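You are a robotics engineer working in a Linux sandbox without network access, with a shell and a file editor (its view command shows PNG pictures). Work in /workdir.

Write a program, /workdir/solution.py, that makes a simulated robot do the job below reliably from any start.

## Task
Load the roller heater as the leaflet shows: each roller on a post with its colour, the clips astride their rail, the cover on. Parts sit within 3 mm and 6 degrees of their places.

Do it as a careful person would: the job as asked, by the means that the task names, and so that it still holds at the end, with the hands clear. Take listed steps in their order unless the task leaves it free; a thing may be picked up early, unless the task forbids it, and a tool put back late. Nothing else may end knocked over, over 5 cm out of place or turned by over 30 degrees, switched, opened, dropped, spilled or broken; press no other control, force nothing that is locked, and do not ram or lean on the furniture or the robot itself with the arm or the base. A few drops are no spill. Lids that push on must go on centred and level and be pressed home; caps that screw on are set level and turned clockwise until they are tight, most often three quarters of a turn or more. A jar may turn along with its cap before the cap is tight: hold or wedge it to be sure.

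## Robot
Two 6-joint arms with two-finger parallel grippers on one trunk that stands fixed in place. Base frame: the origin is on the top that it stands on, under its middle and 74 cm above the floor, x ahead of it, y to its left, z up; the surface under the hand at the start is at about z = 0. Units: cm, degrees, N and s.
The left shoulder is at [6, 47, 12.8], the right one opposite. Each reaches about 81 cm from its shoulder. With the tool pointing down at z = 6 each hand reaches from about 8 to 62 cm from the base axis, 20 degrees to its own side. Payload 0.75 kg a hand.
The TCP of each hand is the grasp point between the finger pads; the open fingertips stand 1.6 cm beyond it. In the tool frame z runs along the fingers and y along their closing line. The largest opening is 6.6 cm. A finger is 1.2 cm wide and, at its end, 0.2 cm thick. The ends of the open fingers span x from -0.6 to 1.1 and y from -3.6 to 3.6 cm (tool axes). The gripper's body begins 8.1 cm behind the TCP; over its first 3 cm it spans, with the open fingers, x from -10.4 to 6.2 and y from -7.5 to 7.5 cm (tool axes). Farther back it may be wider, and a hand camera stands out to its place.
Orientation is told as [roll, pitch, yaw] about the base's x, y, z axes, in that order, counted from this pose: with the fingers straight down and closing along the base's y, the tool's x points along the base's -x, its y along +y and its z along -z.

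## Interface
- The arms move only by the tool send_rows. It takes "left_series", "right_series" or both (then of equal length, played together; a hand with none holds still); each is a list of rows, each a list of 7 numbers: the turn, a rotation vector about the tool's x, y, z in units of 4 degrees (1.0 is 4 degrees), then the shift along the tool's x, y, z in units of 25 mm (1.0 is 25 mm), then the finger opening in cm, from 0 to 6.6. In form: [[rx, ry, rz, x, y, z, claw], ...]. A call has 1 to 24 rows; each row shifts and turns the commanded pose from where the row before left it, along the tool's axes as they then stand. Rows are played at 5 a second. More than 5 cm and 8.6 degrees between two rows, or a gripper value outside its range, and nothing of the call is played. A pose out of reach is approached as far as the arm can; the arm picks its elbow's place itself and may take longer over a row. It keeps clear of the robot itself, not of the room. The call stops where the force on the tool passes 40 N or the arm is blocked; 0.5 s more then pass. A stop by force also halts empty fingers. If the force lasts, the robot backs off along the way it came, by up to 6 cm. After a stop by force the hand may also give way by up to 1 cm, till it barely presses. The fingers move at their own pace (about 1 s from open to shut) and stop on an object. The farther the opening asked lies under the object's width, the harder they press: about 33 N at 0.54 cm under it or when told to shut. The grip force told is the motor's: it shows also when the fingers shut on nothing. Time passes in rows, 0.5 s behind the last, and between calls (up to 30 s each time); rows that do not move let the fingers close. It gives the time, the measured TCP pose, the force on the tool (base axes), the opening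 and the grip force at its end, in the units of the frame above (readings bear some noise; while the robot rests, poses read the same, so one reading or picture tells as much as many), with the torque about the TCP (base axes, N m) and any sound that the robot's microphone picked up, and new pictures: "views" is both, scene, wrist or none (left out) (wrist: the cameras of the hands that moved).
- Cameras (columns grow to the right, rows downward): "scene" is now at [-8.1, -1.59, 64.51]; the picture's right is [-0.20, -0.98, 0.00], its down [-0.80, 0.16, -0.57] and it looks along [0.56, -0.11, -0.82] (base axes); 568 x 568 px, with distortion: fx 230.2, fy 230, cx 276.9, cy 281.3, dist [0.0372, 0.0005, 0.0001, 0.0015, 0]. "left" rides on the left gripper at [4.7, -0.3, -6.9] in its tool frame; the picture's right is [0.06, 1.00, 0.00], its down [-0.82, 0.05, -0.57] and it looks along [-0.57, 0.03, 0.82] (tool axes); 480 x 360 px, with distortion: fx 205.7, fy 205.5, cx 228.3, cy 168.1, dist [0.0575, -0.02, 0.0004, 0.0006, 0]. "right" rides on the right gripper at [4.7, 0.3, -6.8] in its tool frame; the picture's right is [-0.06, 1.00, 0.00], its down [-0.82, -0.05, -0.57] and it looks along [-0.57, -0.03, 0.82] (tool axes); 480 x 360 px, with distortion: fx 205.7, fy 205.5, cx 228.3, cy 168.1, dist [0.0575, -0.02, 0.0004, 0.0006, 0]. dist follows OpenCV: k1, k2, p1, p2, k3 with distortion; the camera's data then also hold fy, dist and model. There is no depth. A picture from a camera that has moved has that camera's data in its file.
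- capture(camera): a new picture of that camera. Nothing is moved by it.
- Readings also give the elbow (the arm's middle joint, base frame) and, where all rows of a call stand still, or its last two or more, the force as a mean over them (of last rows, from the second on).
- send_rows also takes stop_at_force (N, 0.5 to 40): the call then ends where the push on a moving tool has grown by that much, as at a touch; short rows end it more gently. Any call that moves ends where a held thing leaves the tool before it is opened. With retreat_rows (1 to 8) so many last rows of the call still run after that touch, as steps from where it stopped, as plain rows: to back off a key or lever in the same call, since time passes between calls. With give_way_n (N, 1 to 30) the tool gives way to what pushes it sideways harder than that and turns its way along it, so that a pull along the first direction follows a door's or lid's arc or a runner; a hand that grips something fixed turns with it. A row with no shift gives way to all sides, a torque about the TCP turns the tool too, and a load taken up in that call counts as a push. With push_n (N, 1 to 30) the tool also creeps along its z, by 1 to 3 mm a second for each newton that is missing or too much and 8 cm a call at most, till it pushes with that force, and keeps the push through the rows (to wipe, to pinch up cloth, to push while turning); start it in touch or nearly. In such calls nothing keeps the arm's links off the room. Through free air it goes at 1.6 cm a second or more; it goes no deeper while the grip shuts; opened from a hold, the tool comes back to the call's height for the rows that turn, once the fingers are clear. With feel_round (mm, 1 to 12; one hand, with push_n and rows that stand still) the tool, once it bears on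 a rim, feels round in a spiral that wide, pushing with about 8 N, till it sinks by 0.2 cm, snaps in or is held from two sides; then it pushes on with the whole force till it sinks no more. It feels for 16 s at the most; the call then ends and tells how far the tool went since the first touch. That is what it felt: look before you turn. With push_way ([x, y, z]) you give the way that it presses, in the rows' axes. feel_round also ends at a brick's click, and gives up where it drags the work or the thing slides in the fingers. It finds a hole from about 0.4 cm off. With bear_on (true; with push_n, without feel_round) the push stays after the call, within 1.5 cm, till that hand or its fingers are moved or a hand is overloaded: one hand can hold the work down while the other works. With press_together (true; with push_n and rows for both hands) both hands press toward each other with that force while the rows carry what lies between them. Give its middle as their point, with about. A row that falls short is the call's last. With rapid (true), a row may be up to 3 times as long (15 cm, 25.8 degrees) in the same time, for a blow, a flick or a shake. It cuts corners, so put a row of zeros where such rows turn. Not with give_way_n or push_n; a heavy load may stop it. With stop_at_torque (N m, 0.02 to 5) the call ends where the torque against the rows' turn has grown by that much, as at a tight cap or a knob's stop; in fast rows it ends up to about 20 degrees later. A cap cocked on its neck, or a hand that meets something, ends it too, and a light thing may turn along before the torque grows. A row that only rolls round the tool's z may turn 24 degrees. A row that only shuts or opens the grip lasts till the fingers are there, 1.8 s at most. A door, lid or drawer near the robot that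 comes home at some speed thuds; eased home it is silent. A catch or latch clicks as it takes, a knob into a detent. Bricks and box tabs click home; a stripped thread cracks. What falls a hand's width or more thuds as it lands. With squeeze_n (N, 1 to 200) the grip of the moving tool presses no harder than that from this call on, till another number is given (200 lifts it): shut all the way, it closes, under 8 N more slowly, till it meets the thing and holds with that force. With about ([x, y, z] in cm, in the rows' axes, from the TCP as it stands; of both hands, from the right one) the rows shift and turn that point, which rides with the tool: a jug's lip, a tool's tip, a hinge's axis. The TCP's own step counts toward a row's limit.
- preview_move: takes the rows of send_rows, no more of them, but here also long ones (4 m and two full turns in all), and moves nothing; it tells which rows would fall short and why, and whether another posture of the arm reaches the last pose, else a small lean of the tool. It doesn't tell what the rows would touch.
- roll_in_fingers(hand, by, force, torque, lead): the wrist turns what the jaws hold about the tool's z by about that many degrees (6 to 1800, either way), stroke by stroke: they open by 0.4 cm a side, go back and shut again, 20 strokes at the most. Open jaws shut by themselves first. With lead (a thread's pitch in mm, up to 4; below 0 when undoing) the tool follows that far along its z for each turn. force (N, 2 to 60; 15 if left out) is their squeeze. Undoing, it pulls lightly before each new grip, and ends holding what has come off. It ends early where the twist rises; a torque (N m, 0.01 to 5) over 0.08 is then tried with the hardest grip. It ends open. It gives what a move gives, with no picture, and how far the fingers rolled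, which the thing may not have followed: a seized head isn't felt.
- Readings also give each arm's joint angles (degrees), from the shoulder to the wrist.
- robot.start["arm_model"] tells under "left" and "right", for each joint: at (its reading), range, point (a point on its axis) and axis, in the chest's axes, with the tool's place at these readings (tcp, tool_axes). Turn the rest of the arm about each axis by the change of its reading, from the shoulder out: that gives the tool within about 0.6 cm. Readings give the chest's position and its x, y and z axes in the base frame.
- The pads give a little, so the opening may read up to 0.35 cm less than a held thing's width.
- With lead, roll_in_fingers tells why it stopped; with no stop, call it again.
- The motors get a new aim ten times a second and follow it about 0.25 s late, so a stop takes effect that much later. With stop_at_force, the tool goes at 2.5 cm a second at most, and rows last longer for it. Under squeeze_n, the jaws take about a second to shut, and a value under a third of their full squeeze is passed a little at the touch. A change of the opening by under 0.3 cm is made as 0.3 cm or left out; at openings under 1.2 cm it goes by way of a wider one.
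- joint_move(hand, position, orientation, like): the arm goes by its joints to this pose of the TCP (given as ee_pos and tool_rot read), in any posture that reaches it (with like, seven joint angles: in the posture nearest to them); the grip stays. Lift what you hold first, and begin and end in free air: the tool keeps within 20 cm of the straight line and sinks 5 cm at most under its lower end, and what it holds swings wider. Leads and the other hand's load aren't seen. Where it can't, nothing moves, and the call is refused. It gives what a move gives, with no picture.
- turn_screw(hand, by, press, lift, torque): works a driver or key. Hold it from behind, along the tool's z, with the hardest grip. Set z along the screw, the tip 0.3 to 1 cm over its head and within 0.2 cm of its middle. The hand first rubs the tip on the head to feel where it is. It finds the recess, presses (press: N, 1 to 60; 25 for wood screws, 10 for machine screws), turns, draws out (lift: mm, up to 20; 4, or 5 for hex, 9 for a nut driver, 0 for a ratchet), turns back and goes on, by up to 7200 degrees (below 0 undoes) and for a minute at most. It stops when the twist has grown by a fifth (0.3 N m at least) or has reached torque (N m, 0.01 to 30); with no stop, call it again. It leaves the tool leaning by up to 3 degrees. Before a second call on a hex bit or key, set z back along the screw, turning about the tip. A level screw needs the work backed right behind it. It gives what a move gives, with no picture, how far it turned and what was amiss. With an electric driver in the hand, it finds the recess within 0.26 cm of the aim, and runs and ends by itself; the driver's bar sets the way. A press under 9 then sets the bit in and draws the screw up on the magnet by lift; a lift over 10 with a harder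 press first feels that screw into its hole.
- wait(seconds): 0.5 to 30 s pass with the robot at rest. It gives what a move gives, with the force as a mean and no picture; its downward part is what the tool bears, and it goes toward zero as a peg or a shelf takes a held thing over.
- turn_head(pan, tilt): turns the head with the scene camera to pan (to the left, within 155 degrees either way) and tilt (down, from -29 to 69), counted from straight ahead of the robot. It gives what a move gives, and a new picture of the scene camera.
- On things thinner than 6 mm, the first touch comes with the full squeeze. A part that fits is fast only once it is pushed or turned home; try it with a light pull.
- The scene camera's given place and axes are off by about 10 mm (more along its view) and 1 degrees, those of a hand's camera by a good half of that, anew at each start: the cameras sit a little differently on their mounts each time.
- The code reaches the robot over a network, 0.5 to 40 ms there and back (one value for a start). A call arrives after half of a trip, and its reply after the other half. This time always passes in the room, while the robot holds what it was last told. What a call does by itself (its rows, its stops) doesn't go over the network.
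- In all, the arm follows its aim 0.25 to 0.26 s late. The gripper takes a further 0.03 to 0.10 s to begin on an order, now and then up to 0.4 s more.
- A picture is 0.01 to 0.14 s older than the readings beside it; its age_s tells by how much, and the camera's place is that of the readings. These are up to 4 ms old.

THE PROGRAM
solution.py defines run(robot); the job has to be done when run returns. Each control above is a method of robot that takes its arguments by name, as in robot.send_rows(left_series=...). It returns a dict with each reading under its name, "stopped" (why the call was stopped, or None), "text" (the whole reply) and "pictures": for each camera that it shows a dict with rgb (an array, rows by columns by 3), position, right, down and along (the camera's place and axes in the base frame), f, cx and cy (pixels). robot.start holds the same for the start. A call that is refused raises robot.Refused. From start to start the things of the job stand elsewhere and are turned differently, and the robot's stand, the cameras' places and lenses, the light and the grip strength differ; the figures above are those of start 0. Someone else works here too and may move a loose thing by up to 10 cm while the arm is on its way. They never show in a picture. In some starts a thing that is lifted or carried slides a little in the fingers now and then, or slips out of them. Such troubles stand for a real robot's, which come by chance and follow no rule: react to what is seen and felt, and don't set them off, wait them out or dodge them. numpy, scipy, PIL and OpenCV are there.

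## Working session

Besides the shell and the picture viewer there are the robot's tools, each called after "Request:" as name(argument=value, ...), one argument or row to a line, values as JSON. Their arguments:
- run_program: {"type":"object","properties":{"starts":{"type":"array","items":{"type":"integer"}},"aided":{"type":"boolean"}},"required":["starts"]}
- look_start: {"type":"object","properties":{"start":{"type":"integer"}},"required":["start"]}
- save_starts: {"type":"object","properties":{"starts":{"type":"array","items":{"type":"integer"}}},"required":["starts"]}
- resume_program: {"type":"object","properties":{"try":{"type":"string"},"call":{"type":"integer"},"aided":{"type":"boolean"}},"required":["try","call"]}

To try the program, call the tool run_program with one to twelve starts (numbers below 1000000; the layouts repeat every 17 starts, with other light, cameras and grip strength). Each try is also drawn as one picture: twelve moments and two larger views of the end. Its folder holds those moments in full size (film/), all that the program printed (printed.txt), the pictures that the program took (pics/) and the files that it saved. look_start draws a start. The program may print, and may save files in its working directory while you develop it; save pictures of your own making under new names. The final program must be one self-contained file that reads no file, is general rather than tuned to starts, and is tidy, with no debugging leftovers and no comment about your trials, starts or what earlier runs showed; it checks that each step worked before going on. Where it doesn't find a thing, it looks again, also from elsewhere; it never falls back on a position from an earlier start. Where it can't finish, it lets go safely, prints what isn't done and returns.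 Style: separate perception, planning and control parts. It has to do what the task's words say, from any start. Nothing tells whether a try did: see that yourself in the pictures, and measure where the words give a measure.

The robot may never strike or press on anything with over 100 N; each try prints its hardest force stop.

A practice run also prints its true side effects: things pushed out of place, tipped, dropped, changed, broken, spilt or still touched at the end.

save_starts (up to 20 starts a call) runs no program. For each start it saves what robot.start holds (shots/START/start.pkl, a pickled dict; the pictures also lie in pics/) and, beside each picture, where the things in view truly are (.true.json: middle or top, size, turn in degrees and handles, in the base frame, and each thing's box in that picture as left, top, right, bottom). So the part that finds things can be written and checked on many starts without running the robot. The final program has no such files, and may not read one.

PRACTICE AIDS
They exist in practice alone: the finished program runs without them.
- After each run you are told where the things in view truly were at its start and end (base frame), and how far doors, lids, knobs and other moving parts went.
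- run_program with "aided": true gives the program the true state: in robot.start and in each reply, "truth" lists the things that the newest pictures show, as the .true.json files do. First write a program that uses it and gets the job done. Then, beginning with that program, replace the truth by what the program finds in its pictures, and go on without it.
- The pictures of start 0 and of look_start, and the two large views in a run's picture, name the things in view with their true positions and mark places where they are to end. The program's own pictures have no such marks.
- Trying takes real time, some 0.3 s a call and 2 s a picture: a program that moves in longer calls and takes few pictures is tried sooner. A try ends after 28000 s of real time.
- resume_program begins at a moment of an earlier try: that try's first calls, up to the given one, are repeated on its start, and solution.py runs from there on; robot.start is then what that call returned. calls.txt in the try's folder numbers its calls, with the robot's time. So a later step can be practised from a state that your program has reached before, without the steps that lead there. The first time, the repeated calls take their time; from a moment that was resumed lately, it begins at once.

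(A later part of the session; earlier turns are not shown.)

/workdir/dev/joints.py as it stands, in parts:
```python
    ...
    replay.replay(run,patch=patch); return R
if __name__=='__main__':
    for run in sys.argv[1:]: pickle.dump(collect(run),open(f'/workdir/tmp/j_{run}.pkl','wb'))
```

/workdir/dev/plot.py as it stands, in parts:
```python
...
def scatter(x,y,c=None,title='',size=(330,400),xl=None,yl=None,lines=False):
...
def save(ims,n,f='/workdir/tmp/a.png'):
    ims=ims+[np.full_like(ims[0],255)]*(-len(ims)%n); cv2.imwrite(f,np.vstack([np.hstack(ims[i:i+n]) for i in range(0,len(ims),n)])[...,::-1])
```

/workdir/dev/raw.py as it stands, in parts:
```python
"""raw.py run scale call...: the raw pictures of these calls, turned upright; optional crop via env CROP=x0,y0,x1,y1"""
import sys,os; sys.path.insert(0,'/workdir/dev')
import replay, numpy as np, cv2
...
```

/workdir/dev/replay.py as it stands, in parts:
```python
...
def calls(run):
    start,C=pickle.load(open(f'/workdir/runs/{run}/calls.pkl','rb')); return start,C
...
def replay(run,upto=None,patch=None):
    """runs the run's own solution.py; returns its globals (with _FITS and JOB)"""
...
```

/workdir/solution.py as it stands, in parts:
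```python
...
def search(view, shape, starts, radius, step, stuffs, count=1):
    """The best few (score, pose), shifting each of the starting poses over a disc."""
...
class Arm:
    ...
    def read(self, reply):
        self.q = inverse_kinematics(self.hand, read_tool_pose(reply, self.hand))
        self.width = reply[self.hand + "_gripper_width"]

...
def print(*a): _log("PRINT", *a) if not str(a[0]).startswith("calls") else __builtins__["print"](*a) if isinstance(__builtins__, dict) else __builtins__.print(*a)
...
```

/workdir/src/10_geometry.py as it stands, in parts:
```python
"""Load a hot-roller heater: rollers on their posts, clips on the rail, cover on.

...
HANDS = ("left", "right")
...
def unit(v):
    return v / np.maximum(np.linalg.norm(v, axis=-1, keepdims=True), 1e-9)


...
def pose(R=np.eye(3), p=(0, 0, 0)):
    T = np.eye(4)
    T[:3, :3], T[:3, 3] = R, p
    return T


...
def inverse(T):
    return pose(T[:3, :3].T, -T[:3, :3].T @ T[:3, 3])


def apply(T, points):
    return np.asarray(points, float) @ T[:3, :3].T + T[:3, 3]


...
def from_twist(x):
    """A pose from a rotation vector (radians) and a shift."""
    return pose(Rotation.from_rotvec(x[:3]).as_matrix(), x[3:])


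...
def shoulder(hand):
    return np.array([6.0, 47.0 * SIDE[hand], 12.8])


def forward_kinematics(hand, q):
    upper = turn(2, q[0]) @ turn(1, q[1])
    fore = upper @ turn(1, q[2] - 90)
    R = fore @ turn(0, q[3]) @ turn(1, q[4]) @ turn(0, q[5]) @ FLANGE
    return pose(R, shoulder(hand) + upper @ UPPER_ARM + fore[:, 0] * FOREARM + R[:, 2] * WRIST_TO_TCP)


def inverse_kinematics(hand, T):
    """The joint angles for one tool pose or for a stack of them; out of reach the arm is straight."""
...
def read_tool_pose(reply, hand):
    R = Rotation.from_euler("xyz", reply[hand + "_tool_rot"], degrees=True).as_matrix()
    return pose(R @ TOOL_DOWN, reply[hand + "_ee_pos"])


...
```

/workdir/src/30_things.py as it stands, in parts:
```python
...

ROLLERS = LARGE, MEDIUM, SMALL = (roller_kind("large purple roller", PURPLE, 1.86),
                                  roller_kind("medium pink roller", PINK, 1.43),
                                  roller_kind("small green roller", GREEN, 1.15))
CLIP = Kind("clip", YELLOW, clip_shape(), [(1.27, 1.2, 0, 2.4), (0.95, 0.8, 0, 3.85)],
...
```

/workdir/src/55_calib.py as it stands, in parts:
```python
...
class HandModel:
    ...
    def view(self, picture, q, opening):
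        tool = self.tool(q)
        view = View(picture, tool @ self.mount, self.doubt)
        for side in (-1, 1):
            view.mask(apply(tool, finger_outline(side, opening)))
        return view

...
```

View /workdir/tmp/a.png

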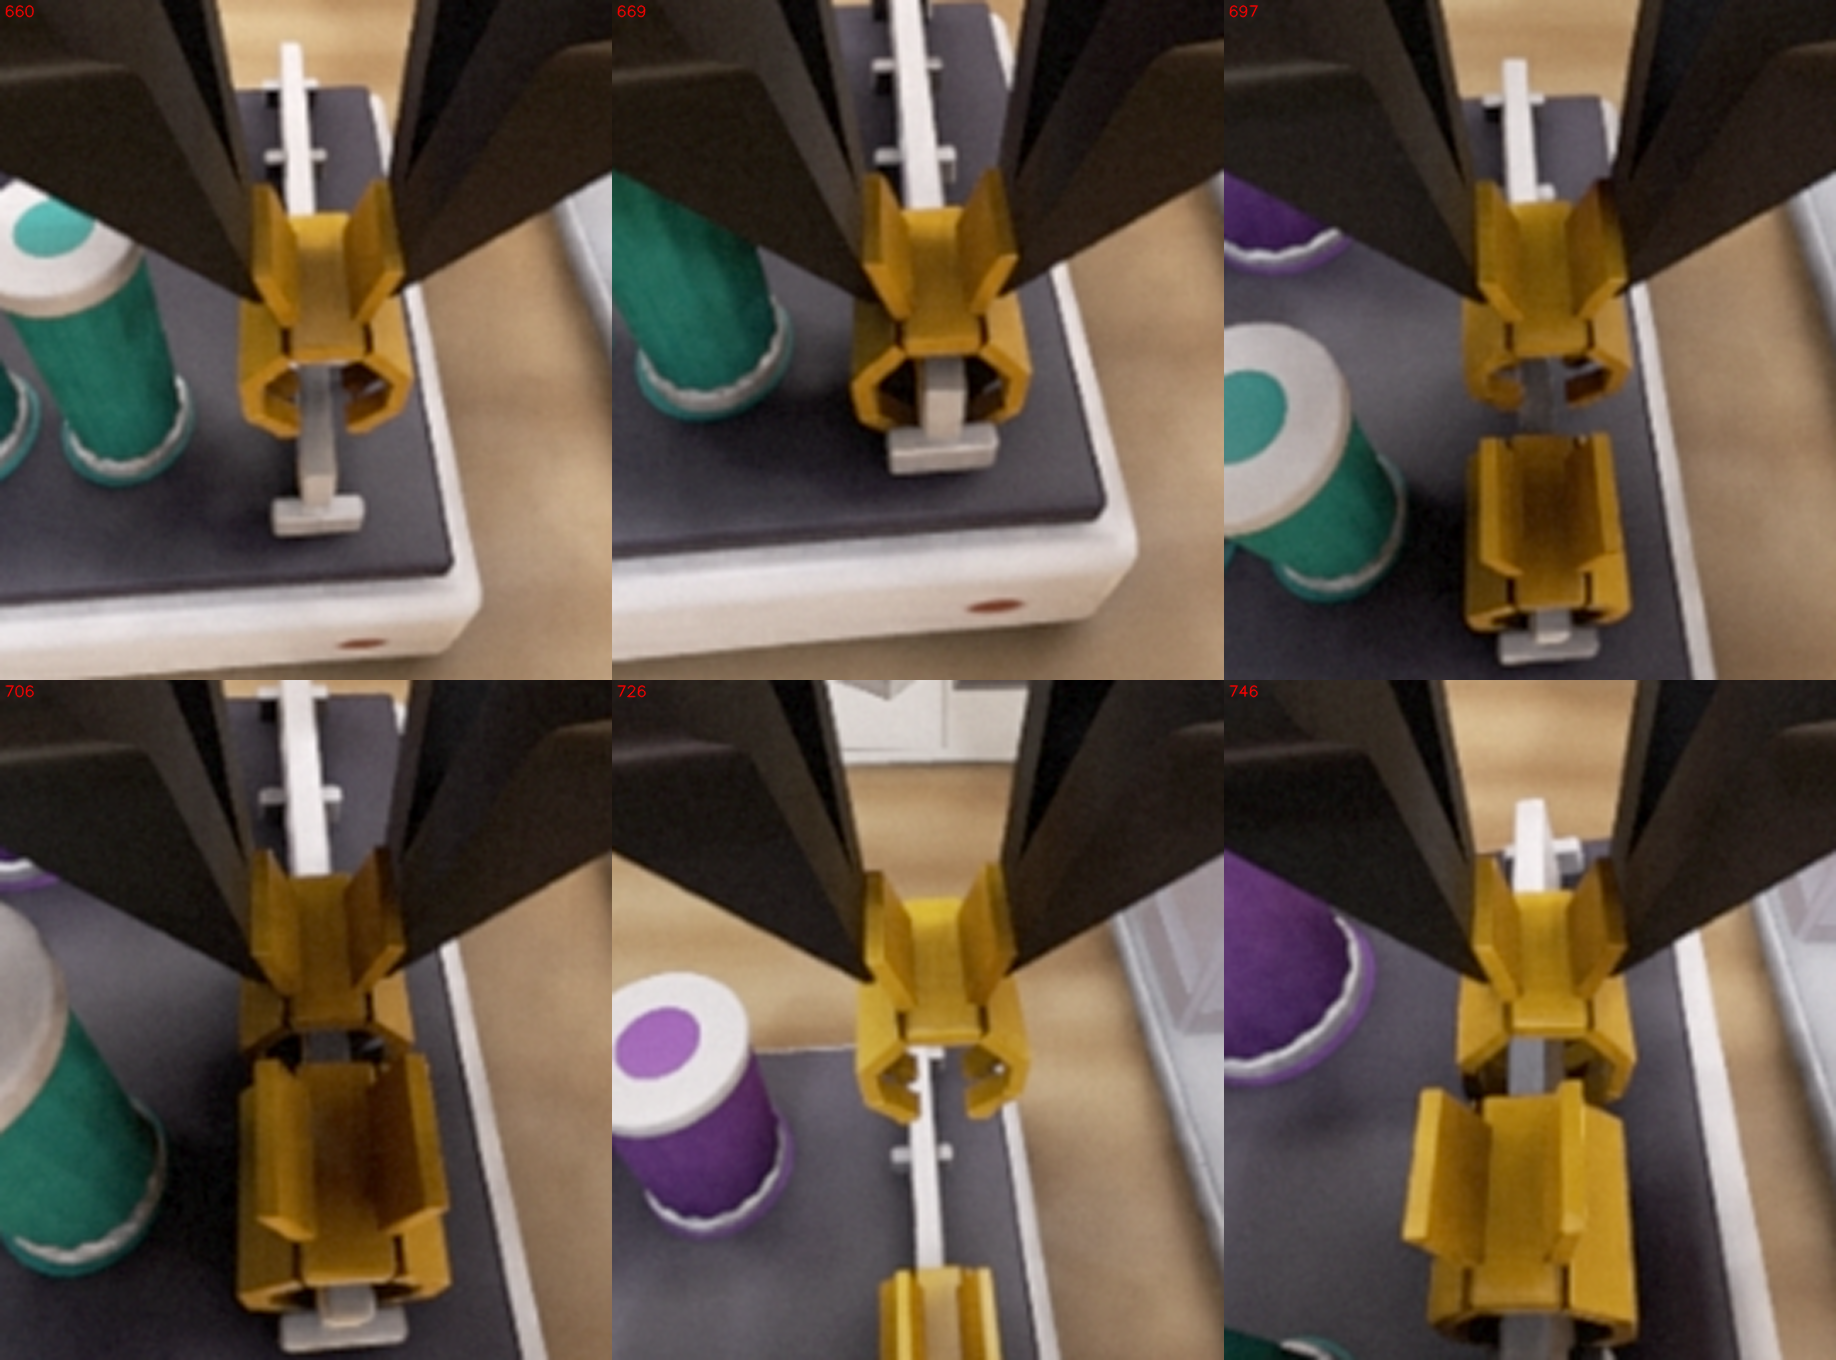

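```bash
cd /workdir && ls -l --time-style=full-iso runs/012_start7/solution.py runs/012_start7/film.png runs/012_start7/pics | awk '{print $7,$9}' | sed -n '1,8p;60,61p;110,400p' | head -30; tail -3 runs/012_start7/calls.txt | cut -c1-200
cat > tmp/j3.py <<'EOF'
import pickle,numpy as np,sys
exec(open('src/10_geometry.py').read())
np.set_printoptions(precision=2,suppress=True,linewidth=200,floatmode='fixed',sign=' ')
R=pickle.load(open('/workdir/tmp/j_012_start7.pkl','rb'))
def jac(h,q,pt):
    T=forward_kinematics(h,q); J=[]
    for j in range(6):
        d=np.zeros(6); d[j]=1e-3; U=forward_kinematics(h,q+d)
        J.append((apply(U,pt)-apply(T,pt))/100/np.radians(1e-3))
    return np.array(J)
p=None
for r in R:
    if 658<=r['k']<=668 or 695<=r['k']<=705 or 732<=r['k']<=748:
        print(r['k'],'dq',(r['q']-p['q'])[[1,2,4]],'cmd-q',r['cmd']-r['q'],'lever',jac(r['hand'],r['q'],[0.3,0,4.6])[:,2],np.array(r['F']),r['T'])
    p=r
EOF
python3 tmp/j3.py; python3 - <<'EOF'
import re
L=open('/workdir/runs/012_start7/trace.txt').read().split('\n'); on=False; out=[]
for l in L:
    if 'SEAT' in l: on=True; out.append('\n'+l[:5])
    if 'PICK' in l: on=False
    m=re.search(r'go . \[\S+ \S+ (\S+)\].*F \[\S+ \S+ (\S+)\]',l)
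    if on and m and float(m[1])<10.5: out.append('%.1f:%s'%(float(m[1]),m[2]))
print(' '.join(out))
EOF
```

```text
00:00:00.000000000 runs/012_start7/film.png
03:48:45.082327011 runs/012_start7/solution.py
 
 
 
00:00:00.000000000 000_left.json
00:00:00.000000000 000_left.png
00:00:00.000000000 000_right.json
00:00:00.000000000 112_left.json
00:00:00.000000000 112_left.png
00:00:00.000000000 326_left.json
00:00:00.000000000 326_left.png
00:00:00.000000000 332_left.json
00:00:00.000000000 332_left.png
00:00:00.000000000 343_left.json
00:00:00.000000000 343_left.png
00:00:00.000000000 348_left.json
00:00:00.000000000 348_left.png
00:00:00.000000000 357_left.json
00:00:00.000000000 357_left.png
00:00:00.000000000 368_left.json
00:00:00.000000000 368_left.png
00:00:00.000000000 374_left.json
00:00:00.000000000 374_left.png
00:00:00.000000000 385_left.json
00:00:00.000000000 385_left.png
00:00:00.000000000 389_left.json
00:00:00.000000000 389_left.png
00:00:00.000000000 398_left.json
00:00:00.000000000 398_left.png
759 780.7 s turn_head
760 784.0 s turn_head
761 787.0 s turn_head
658 dq [ 0.27  0.66 -0.74] cmd-q [-0.09  0.85  0.55  0.23 -0.47 -0.30] lever [ 0.00 -0.41 -0.29 -0.02 -0.01 -0.00] [ 0.60  2.00  4.90] [-0.23, 0.02, -0.08]
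659 dq [ 0.19 -0.01 -0.08] cmd-q [-0.03  0.78  0.56  0.27 -0.50 -0.30] lever [ 0.00 -0.41 -0.29 -0.02 -0.00 -0.00] [ 0.10  1.40  5.70] [-0.29, 0.03, -0.03]
660 dq [-0.01  0.06 -0.04] cmd-q [-0.04  0.79  0.51  0.28 -0.46 -0.32] lever [ 0.00 -0.41 -0.29 -0.02 -0.00 -0.00] [ 0.50  1.30  4.60] [-0.26, 0.02, -0.03]
661 dq [ 0.43  0.45 -0.68] cmd-q [-0.18  0.89  0.53  0.36 -0.51 -0.31] lever [ 0.00 -0.41 -0.29 -0.02 -0.00 -0.00] [ 1.20  1.40  4.70] [-0.25, 0.03, 0.01]
662 dq [ 0.18  0.63 -1.09] cmd-q [-0.26  1.10  0.55  0.20 -0.45 -0.25] lever [ 0.00 -0.41 -0.29 -0.01 -0.01 -0.00] [ 0.20  2.10  7.80] [-0.31, 0.08, -0.01]
663 dq [-0.02  0.57 -0.99] cmd-q [-0.22  1.44  0.53  0.18 -0.24 -0.19] lever [ 0.00 -0.41 -0.29 -0.01 -0.01  0.00] [-1.80 -1.50  9.40] [-0.07, 0.15, -0.05]
664 dq [ 0.02  0.26 -0.32] cmd-q [-0.27  1.57  0.53  0.25 -0.11 -0.10] lever [ 0.00 -0.41 -0.29 -0.01 -0.01  0.00] [  0.90   2.70  12.00] [-0.26, 0.19, 0.0]
665 dq [ 0.06  0.11 -0.04] cmd-q [-0.23  1.61  0.48  0.20  0.01 -0.04] lever [ 0.00 -0.41 -0.29 -0.01 -0.01  0.00] [-2.00 -1.80  5.30] [0.3, -0.14, 0.05]
666 dq [ 0.48  0.17 -0.42] cmd-q [-0.23  1.60  0.84  0.10 -0.37 -0.03] lever [ 0.00 -0.41 -0.29 -0.01 -0.01  0.00] [  0.60   3.40  12.40] [-0.21, 0.09, 0.04]
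667 dq [ 0.36  0.78 -1.24] cmd-q [-0.22  1.66  0.68  0.00 -0.03  0.10] lever [ 0.00 -0.41 -0.29 -0.01 -0.01  0.00] [  0.50   5.00  12.50] [-0.18, 0.09, 0.03]
668 dq [ 0.23  0.45 -0.68] cmd-q [-0.23  1.75  0.63  0.04  0.09 -0.25] lever [ 0.00 -0.41 -0.28 -0.01 -0.01  0.00] [  1.20   4.40  12.80] [-0.18, 0.19, -0.07]
695 dq [ 0.00  1.16 -1.16] cmd-q [-0.07  1.21  0.12  0.44 -0.13 -0.24] lever [ 0.00 -0.42 -0.28  0.01  0.01 -0.00] [ 0.40  1.60  4.60] [-0.25, 0.04, 0.05]
696 dq [ 0.33  0.05 -0.16] cmd-q [-0.16  1.17 -0.08  0.47 -0.04 -0.39] lever [ 0.00 -0.42 -0.28  0.01  0.01 -0.00] [-1.90 -2.30  2.80] [-0.25, 0.03, 0.05]
697 dq [ 0.10 -0.02  0.02] cmd-q [-0.12  1.07 -0.05  0.29 -0.06 -0.31] lever [ 0.00 -0.42 -0.28  0.01  0.01 -0.00] [-1.20 -3.30  1.80] [-0.19, 0.0, 0.0]
698 dq [ 0.64  0.03 -0.42] cmd-q [-0.37  1.16  0.16  0.50 -0.27 -0.40] lever [ 0.00 -0.42 -0.28  0.01  0.01 -0.00] [-0.90  0.30  3.60] [-0.28, 0.03, 0.03]
699 dq [ 0.16  0.57 -0.98] cmd-q [-0.34  1.32  0.30  0.38 -0.31 -0.13] lever [ 0.00 -0.43 -0.28  0.01  0.01 -0.00] [ 2.80  4.60  9.00] [-0.28, 0.1, 0.0]
700 dq [-0.03  0.38 -0.66] cmd-q [-0.25  1.55  0.47  0.07 -0.34 -0.09] lever [ 0.00 -0.43 -0.28  0.01  0.01  0.00] [  2.60   5.40  13.20] [-0.29, 0.12, 0.04]
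701 dq [ 0.07  0.28 -0.35] cmd-q [-0.12  1.59  0.56 -0.04 -0.29 -0.13] lever [ 0.00 -0.43 -0.28  0.01  0.01  0.00] [  2.70   5.20  13.90] [-0.21, 0.28, -0.03]
702 dq [ 0.02  0.77 -1.02] cmd-q [-0.06  1.91  0.48 -0.17 -0.13 -0.25] lever [ 0.00 -0.43 -0.28  0.01  0.01  0.00] [  1.00   3.70  14.50] [-0.19, 0.21, 0.03]
703 dq [ 0.17  0.74 -1.05] cmd-q [-0.07  2.18  0.29 -0.02  0.17 -0.25] lever [ 0.00 -0.43 -0.28  0.01  0.01  0.00] [  1.20   1.30  12.50] [0.11, 0.05, -0.08]
704 dq [ 0.57  0.21 -0.41] cmd-q [-0.01  2.12  0.53 -0.08 -0.09 -0.09] lever [ 0.00 -0.43 -0.28  0.01  0.01  0.00] [  2.40   4.40  14.30] [-0.16, 0.17, 0.0]
705 dq [ 0.18  0.15 -0.16] cmd-q [-0.00  2.09  0.44 -0.02  0.03 -0.16] lever [ 0.00 -0.42 -0.27  0.01  0.01 -0.00] [ 0.00 -1.00 11.10] [0.15, 0.0, -0.02]
732 dq [ 0.30  0.68 -0.96] cmd-q [-0.08  1.01  0.59  0.12 -0.81 -0.24] lever [ 0.00 -0.44 -0.31 -0.02 -0.02  0.00] [ 1.70  1.80  5.60] [-0.17, 0.21, 0.01]
733 dq [ 0.21  0.69 -1.04] cmd-q [-0.11  1.00  0.30  0.17 -0.38 -0.39] lever [ 0.00 -0.44 -0.31 -0.02 -0.02  0.00] [ 1.60  2.00  5.40] [-0.14, 0.17, -0.04]
734 dq [ 0.02  0.26 -0.24] cmd-q [-0.09  0.98  0.03  0.07 -0.14 -0.27] lever [ 0.00 -0.44 -0.31 -0.02 -0.02  0.00] [ 1.40  2.90  4.20] [-0.15, 0.21, -0.1]
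735 dq [ 0.19  0.84 -1.21] cmd-q [-0.23  1.00  0.37  0.36 -0.52 -0.29] lever [ 0.00 -0.44 -0.31 -0.01 -0.02  0.00] [ 0.40  1.00  6.00] [-0.25, 0.04, -0.02]
736 dq [ 0.06  0.47 -1.02] cmd-q [-0.25  1.32  0.54  0.12 -0.50  0.17] lever [ 0.00 -0.45 -0.31 -0.01 -0.02  0.00] [ 0.30  2.60  9.20] [-0.29, 0.03, 0.05]
737 dq [-0.02  0.55 -0.72] cmd-q [-0.04  1.57  0.59  0.17 -0.45  0.52] lever [ 0.00 -0.44 -0.31 -0.01 -0.02  0.00] [  3.00   3.90  16.40] [-0.36, 0.26, -0.02]
738 dq [-0.03  0.06 -0.10] cmd-q [ 0.13  1.75  0.74  0.12 -0.49  0.61] lever [ 0.00 -0.45 -0.31 -0.01 -0.02  0.00] [ 1.60 -0.20 14.90] [-0.02, 0.1, 0.06]
739 dq [-0.02  0.34 -0.41] cmd-q [ 0.23  1.91  0.61  0.21 -0.19  0.19] lever [ 0.00 -0.44 -0.31 -0.01 -0.02  0.00] [  5.30   4.60  19.00] [-0.29, 0.26, 0.0]
740 dq [ 0.03  0.32 -0.47] cmd-q [ 0.25  2.31  0.84  0.47 -0.45 -0.08] lever [ 0.00 -0.45 -0.31 -0.02 -0.02  0.00] [  4.30   2.90  19.40] [-0.34, 0.27, 0.03]
741 dq [-0.00  0.75 -0.97] cmd-q [ 0.36  2.77  0.61  0.54 -0.15 -0.17] lever [ 0.00 -0.44 -0.31 -0.02 -0.02  0.00] [  3.40   0.30  19.90] [-0.33, 0.16, -0.06]
742 dq [ 0.66  0.09 -0.19] cmd-q [ 0.46  2.69  0.86  0.53 -0.52 -0.04] lever [ 0.00 -0.44 -0.30 -0.02 -0.02  0.00] [ 2.60 -2.20 18.00] [-0.23, 0.19, -0.02]
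743 dq [ 0.05  0.06 -0.30] cmd-q [ 0.47  3.08  1.09  0.69 -0.76 -0.04] lever [ 0.00 -0.44 -0.30 -0.02 -0.02  0.00] [ 3.00 -0.40 28.80] [-0.6, 0.45, 0.0]
744 dq [ 0.35 -7.13 11.81] cmd-q [-0.36 -2.89 -0.71 -0.01  0.29 -1.04] lever [ 0.00 -0.44 -0.29 -0.01 -0.00 -0.00] [  2.30   6.20 -18.10] [0.24, -0.19, -0.16]
745 dq [-0.55 -2.48  3.32] cmd-q [-0.28 -2.90 -0.71 -0.17  0.00 -0.70] lever [ 0.00 -0.43 -0.30 -0.01 -0.00 -0.00] [  0.70   3.60 -17.60] [0.23, -0.07, -0.2]
746 dq [ 0.03 -0.17  0.09] cmd-q [-0.29 -2.93 -0.54 -0.08 -0.09 -0.63] lever [ 0.00 -0.44 -0.30 -0.01 -0.00 -0.00] [  1.30   3.90 -17.80] [0.26, -0.15, -0.16]
747 dq [-0.52 -1.75  2.40] cmd-q [-0.25 -2.74 -0.85 -0.11 -0.11 -0.65] lever [ 0.00 -0.43 -0.30 -0.01  0.00 -0.00] [  0.50   4.60 -18.30] [0.26, -0.14, -0.13]
748 dq [-0.08 -2.96  3.04] cmd-q [-0.24 -2.91 -0.73 -0.10 -0.06 -0.75] lever [ 0.00 -0.44 -0.30 -0.01  0.00 -0.00] [  1.60   3.60 -17.40] [0.25, -0.11, -0.12]

  60  10.1:4 9.7:5 9.3:4 8.8:4 7.9:4 7.2:5 6.5:6 5.9:4 5.3:6 4.9:8 
 100  10.4:5 9.8:5 9.2:6 8.8:5 7.7:5 7.2:6 6.4:5 5.9:4 5.3:5 5.0:6 5.0:10 
 140  10.2:3 10.4:4 10.2:3 9.6:4 8.9:-0 8.9:4 8.9:4 8.9:-2 7.8:5 7.1:4 6.5:5 6.0:6 5.5:6 4.9:10 
 190  10.5:4 10.3:4 10.2:3 9.9:4 9.3:3 8.7:3 7.9:5 7.4:4 6.9:7 6.5:6 6.1:3 5.7:8 10.3:5 9.2:4 9.0:4 8.7:4 7.4:3 6.8:4 6.6:6 6.1:5 5.6:6 5.0:6 5.0:2 5.0:4 4.9:2 
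 249  10.0:4 9.5:5 9.0:5 8.6:5 7.8:6 7.0:5 6.5:5 5.9:4 5.3:5 5.0:8 
 288  10.3:5 9.7:5 9.1:5 8.6:5 7.8:5 7.0:4 6.5:5 5.9:4 5.3:4 5.0:8 
 328  10.4:5 9.8:6 9.2:6 8.8:5 7.8:6 7.1:5 6.5:6 5.9:5 5.4:6 5.0:10 
 366  10.3:5 9.7:6 9.1:5 8.8:5 7.8:5 7.4:9 6.9:8 6.4:10 5.7:6 5.2:8 4.9:3 
 407  10.4:1 10.2:4 9.6:4 9.3:5 8.7:5 8.2:6 7.4:6 7.0:6 6.7:8 10.3:6 9.9:5 8.7:4 7.8:4 7.4:6 7.3:7 6.6:8 6.1:8 5.5:8 4.8:8 
 442  10.0:5 9.8:6 9.2:6 8.7:-0 7.6:5 7.1:9 6.7:7 6.4:9 6.0:7 5.2:8 4.9:8 
 468  10.3:4 10.3:6 9.6:5 9.0:6 8.6:4 7.9:4 7.0:10 6.5:2 6.3:8 6.1:8 10.4:-0 10.3:6 10.1:5 9.2:5 9.1:6 8.9:4 8.5:4 7.7:6 7.2:6 7.0:6 6.6:7 6.2:8 10.4:6 9.6:6 9.1:5 9.1:6 8.8:4 7.4:5 7.3:6 6.8:6 6.1:6 6.0:6 5.4:6 5.2:7 
 530  10.5:6 10.3:4 9.8:6 9.2:6 9.1:7 9.1:-1 8.9:5 7.8:7 7.5:3 7.1:5 6.5:-0 5.9:8 5.2:6 5.1:2 4.9:7 
 571  10.2:3 9.5:4 9.3:5 8.8:5 7.6:5 7.4:7 7.1:5 6.7:6 6.3:4 5.7:10 5.2:8 9.5:6 10.1:6 9.5:4 9.2:5 8.9:5 8.7:6 7.6:4 7.6:7 7.2:6 6.6:-2 6.3:7 10.0:6 9.6:6 9.1:6 9.1:7 8.7:6 7.7:5 7.4:6 7.0:7 6.4:7 6.1:5 5.6:6 4.8:6 
 650  9.8:5 9.2:5 8.6:4 8.0:5 7.9:6 7.4:5 6.9:8 6.7:9 6.5:12 6.4:5 6.0:12 5.3:12 5.0:13 
 687  10.4:5 9.9:4 9.2:4 8.7:5 8.1:5 7.8:3 7.2:4 6.8:9 6.7:13 6.5:14 6.1:14 5.6:12 5.0:14 4.8:11 
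 724  10.4:5 9.9:6 9.4:6 8.8:4 8.3:6 7.8:5 7.1:6 6.8:9 6.6:16 6.6:15 6.4:19 6.2:19 5.9:20 5.3:18 5.3:29 8.5:-18 10.2:-18
```

```bash
cd /workdir && cat > dev/bias.py <<'EOF'
"""bias.py run...: error of part fits relative to the heater fit of the same picture (or to the calibrated frame), against the truth"""
import sys; sys.path.insert(0,'/workdir/dev')
import replay, numpy as np, pickle, os
NAME={'large purple roller':'large roller','medium pink roller':'medium roller','small green roller':'small roller','clip':'roller clip','cover':'clear roller cover'}
def collect(run):
    G=replay.replay(run); st,C=replay.calls(run); out=[]
    for k,w,f in G['_FITS']:
        if 'heater' in w or not w.startswith('fit'): continue
        h=[g for c,x,g in G['_FITS'] if c==k and 'heater' in x]
        T=C[k-1][2].get('truth'); 
        if not h or not T: continue
        T=T['things'] if isinstance(T,dict) else T; name=NAME[w.split(' ',1)[1]]
        H=[t for t in T if t['name']=='roller heater']
        if not H: continue
        h=h[0]; Ht=G['upright'](*H[0]['centre'][:2],0,H[0]['yaw']); half=[t for t in T if t['name']==name]
        if not half: continue
        mid=G['apply'](f.pose,[0,0,half[0]['size'][2]/2]); rel=mid-h.pose[:3,3]
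        t=min(half,key=lambda t:np.linalg.norm(t['centre']-Ht[:3,3]-rel)); e=rel-(t['centre']-Ht[:3,3])
        a=f.pose[:3,3]-f.view.eye; a[2]=0; a/=np.linalg.norm(a); b=np.cross([0,0,1],a)
        out.append((run,k,name,mid[2],e@a,e@b,e[2],t['tilt'],G['tilt_of'](f.pose),f.share))
    return out
if __name__=='__main__':
    for run in sys.argv[1:]:
        o=collect(run)
        for n in NAME.values():
            d=np.array([x[3:] for x in o if x[2]==n and x[-1]>.7])
            if len(d): print(run,n,len(d),'ahead/side/z mean',d[:,1:4].mean(0).round(2),'sd',d[:,1:4].std(0).round(2))
EOF
python3 dev/bias.py 011_start7 012_start7
```

```text
011_start7 large roller 15 ahead/side/z mean [ 0.04  0.01 -0.09] sd [0.04 0.04 0.04]
011_start7 medium roller 9 ahead/side/z mean [ 0.06 -0.05 -0.03] sd [0.05 0.07 0.04]
011_start7 small roller 1 ahead/side/z mean [ 0.19 -0.05 -0.16] sd [0. 0. 0.]
012_start7 large roller 14 ahead/side/z mean [ 0.04  0.01 -0.06] sd [0.07 0.03 0.03]
012_start7 medium roller 9 ahead/side/z mean [ 0.16 -0.06 -0.06] sd [0.05 0.08 0.02]
012_start7 small roller 26 ahead/side/z mean [ 0.23  0.04 -0.18] sd [0.05 0.05 0.03]
012_start7 roller clip 6 ahead/side/z mean [ 0.05 -0.01 -0.07] sd [0.02 0.02 0.05]
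```

```bash
cd /workdir && cat > tmp/j4.py <<'EOF'
import pickle,numpy as np,sys
sys.path.insert(0,'dev'); import replay
exec(open('src/10_geometry.py').read())
from plot import *
np.set_printoptions(precision=2,suppress=True,linewidth=200,floatmode='fixed',sign=' ')
run=sys.argv[1]
R=pickle.load(open(f'/workdir/tmp/j_{run}.pkl','rb')); st,C=replay.calls(run)
ims=[]
for h in HANDS:
    print(h,st[h+'_ee_pos'],st[h+'_tool_rot'],st[h+'_joint angles'])
    rs=[r for r in R if r['hand']==h and r['k']<735]; dq=np.diff([r['q'] for r in rs],axis=0); rs=rs[1:]
    ok=np.array([abs(r['F'][2])<8.5 for r in rs]); rs=[r for r,o in zip(rs,ok) if o]; dq=dq[ok]
    Tc=np.array([forward_kinematics(h,r['cmd']) for r in rs]); q=np.array([r['q'] for r in rs]); S=read_tool_pose(st,h); p0=pose(p=S[:3,3])
    reach=np.array([np.hypot(*(T[:2,3]-shoulder(h)[:2])) for T in Tc])/50
    s=np.sign(dq); w=(np.abs(dq)>.15)|np.array([1,0,0,1,0,1],bool); s=s*(np.abs(dq)>.15)
    def lag(x): return inverse_kinematics(h,p0@from_twist(np.r_[np.radians(x[:3]),x[3:6]])@inverse(p0)@Tc)-q
    def res(x):
        m=s*x[6:12]; m[:,1]+=reach*(x[12]+x[13]*s[:,1]); m[:,2]+=x[14]
        return ((lag(x)-m)*w).ravel()
    o=least_squares(res,np.zeros(15),loss='soft_l1',f_scale=.3); print(' E',o.x[:6],'fric',o.x[6:12],o.x[12:],'rms',np.sqrt((res(o.x).reshape(-1,6)**2).sum(0)/w.sum(0)))
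    L=lag(o.x)
    for j in range(6): ims.append(scatter(np.arcsinh(dq[:,j]*5),L[:,j],reach,f'{h} {j+1}',xl=(-6,6),yl=(-2.5,2)))
save(ims,6)
EOF
python3 tmp/j4.py 012_start7
```

```text
left [31.3, 16.62, 23.51] [0.5, 0.3, -0.1] [50.2, 7.5, 0.0, 79.2, 0.0, 94.0, 50.1]
 E [-0.93 -0.71  0.18 -0.03  0.01  0.84] fric [ 0.09  0.34  0.59  0.07  0.25  0.10] [-1.36  0.82 -0.64] rms [ 0.14  0.41  0.40  0.19  0.35  0.24]
right [35.04, -5.3, 23.3] [-0.7, 0.5, 0.1] [55.1, 37.3, 0.0, 32.7, 0.0, 110.9, 55.0]
 E [ 1.12 -0.80 -0.03 -0.06 -0.07  1.28] fric [ 0.16  0.49  0.54  0.11  0.29  0.15] [-1.10  0.48 -0.56] rms [ 0.20  0.28  0.29  0.19  0.29  0.30]
```

View /workdir/tmp/a.png

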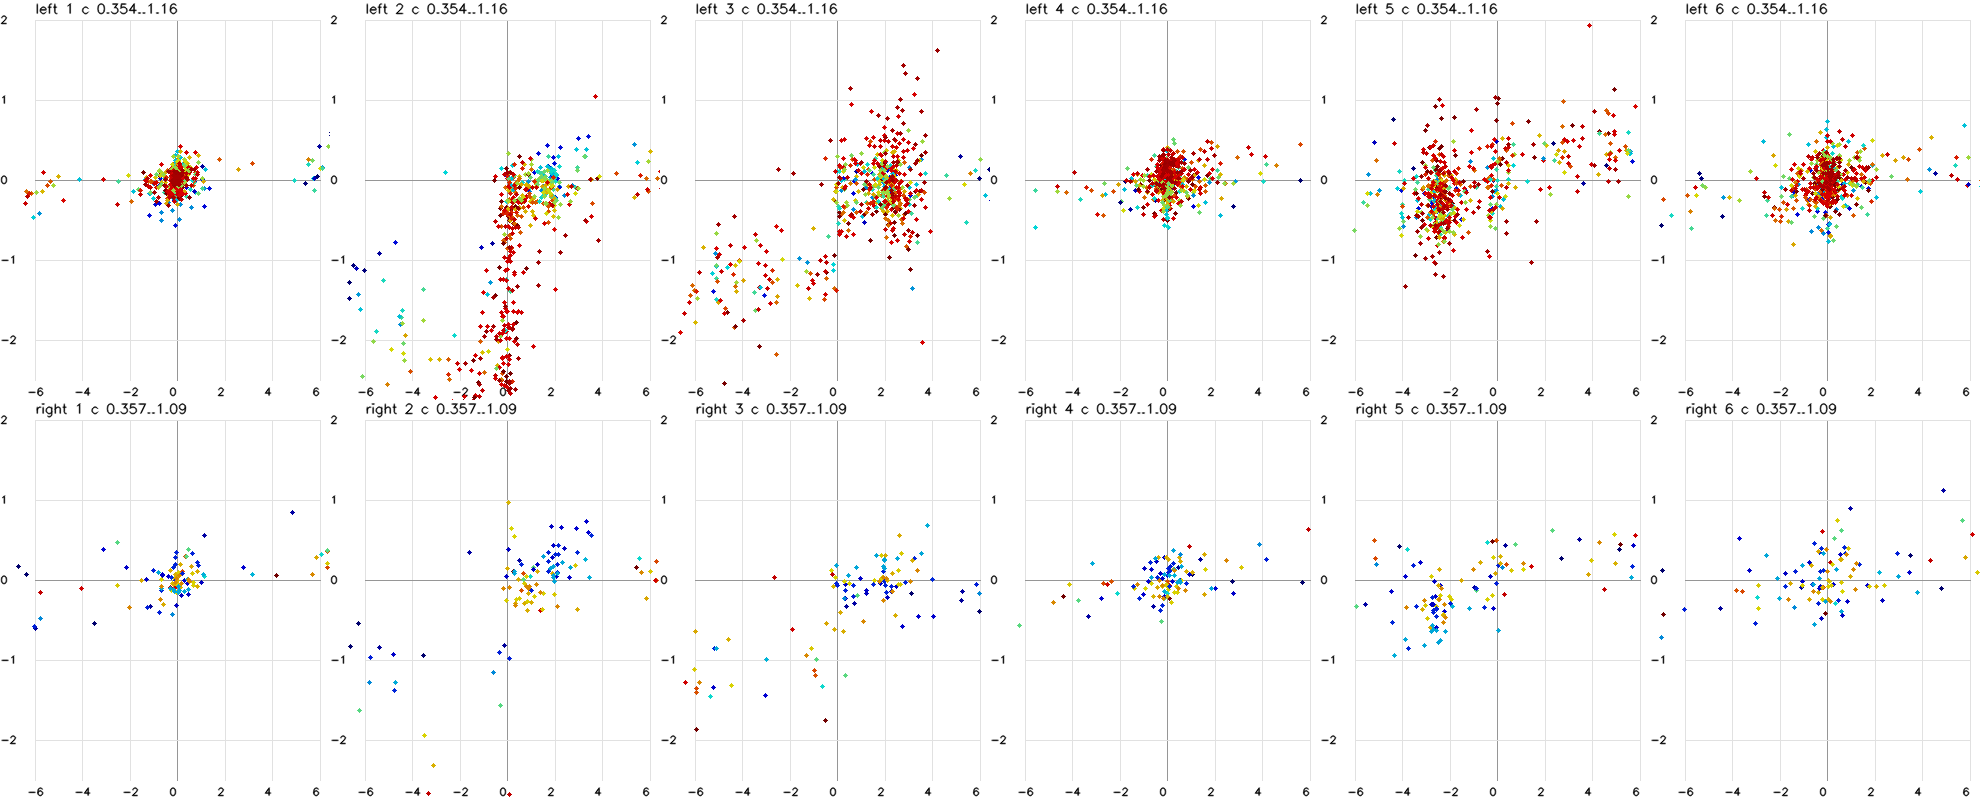

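```bash
cd /workdir && cat > tmp/j5.py <<'EOF'
import pickle,numpy as np,sys
sys.path.insert(0,'dev'); import replay
exec(open('src/10_geometry.py').read())
np.set_printoptions(precision=3,suppress=True,linewidth=200,floatmode='fixed',sign=' ')
run=sys.argv[1]
R=pickle.load(open(f'/workdir/tmp/j_{run}.pkl','rb')); st,C=replay.calls(run)
for h in HANDS:
    S=read_tool_pose(st,h); E=forward_kinematics(h,inverse_kinematics(h,S)+[0,-.85,-.45,0,0,0])@inverse(S)
    rs=[r for r in R if r['hand']==h and 41<r['k']<735]
    for g in (0,.15,.3,.45,.6,.8):
        b=np.zeros(6); errs=[]; p=None; n=0
        for r in rs:
            c=inverse_kinematics(h,E@forward_kinematics(h,r['cmd'])); T=forward_kinematics(h,r['q']); reach=np.hypot(*(T[:2,3]-shoulder(h)[:2]))/50
            ff=np.array([0,-1.25*reach,-.6,0,0,0])+r['head']*[.12,.4+.65*reach,.55,.1,.27,.12]
            e=c-ff-b-r['q']
            if p is not None:
                P=forward_kinematics(h,p['q']); dz=T[2,3]-P[2,3]
                if np.hypot(*(T[:2,3]-P[:2,3]))>3: n=0; b=b*.7
                elif dz<-.15:
                    n+=1
                    d=apply(T,[.3,0,5])-apply(forward_kinematics(h,r['q']+e),[.3,0,5]); rad=unit((T[:3,3]-shoulder(h))*[1,1,0])
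                    if abs(r['F'][2])<7: errs.append((n,d@rad,d@np.cross(Z,rad),d[2]))
                    b=b+g*e*[1,1.5,1,1,1,1]
            p=r
        e=np.array(errs); print(h,g,'first',np.sqrt((e[e[:,0]<=2,1:]**2).mean(0)),'later',np.sqrt((e[e[:,0]>3,1:]**2).mean(0)),'max',np.abs(e[e[:,0]>3,1:]).max(0))
EOF
python3 tmp/j5.py 012_start7
```

```text
left 0 first [ 0.117  0.142  0.286] later [ 0.127  0.131  0.327] max [ 0.504  0.329  1.949]
left 0.15 first [ 0.120  0.158  0.285] later [ 0.092  0.098  0.282] max [ 0.351  0.293  2.278]
left 0.3 first [ 0.135  0.153  0.267] later [ 0.079  0.081  0.257] max [ 0.394  0.268  2.488]
left 0.45 first [ 0.140  0.145  0.252] later [ 0.073  0.073  0.247] max [ 0.424  0.322  2.604]
left 0.6 first [ 0.141  0.138  0.247] later [ 0.071  0.068  0.250] max [ 0.444  0.352  2.664]
left 0.8 first [ 0.141  0.132  0.256] later [ 0.072  0.063  0.274] max [ 0.457  0.373  2.720]
right 0 first [ 0.105  0.092  0.412] later [ 0.063  0.103  0.328] max [ 0.150  0.232  0.518]
right 0.15 first [ 0.139  0.063  0.160] later [ 0.096  0.080  0.082] max [ 0.193  0.176  0.233]
right 0.3 first [ 0.161  0.060  0.134] later [ 0.076  0.070  0.076] max [ 0.164  0.193  0.230]
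right 0.45 first [ 0.164  0.066  0.127] later [ 0.065  0.063  0.077] max [ 0.155  0.183  0.224]
right 0.6 first [ 0.161  0.072  0.127] later [ 0.059  0.057  0.079] max [ 0.141  0.167  0.207]
right 0.8 first [ 0.158  0.076  0.137] later [ 0.058  0.051  0.085] max [ 0.134  0.148  0.217]
```

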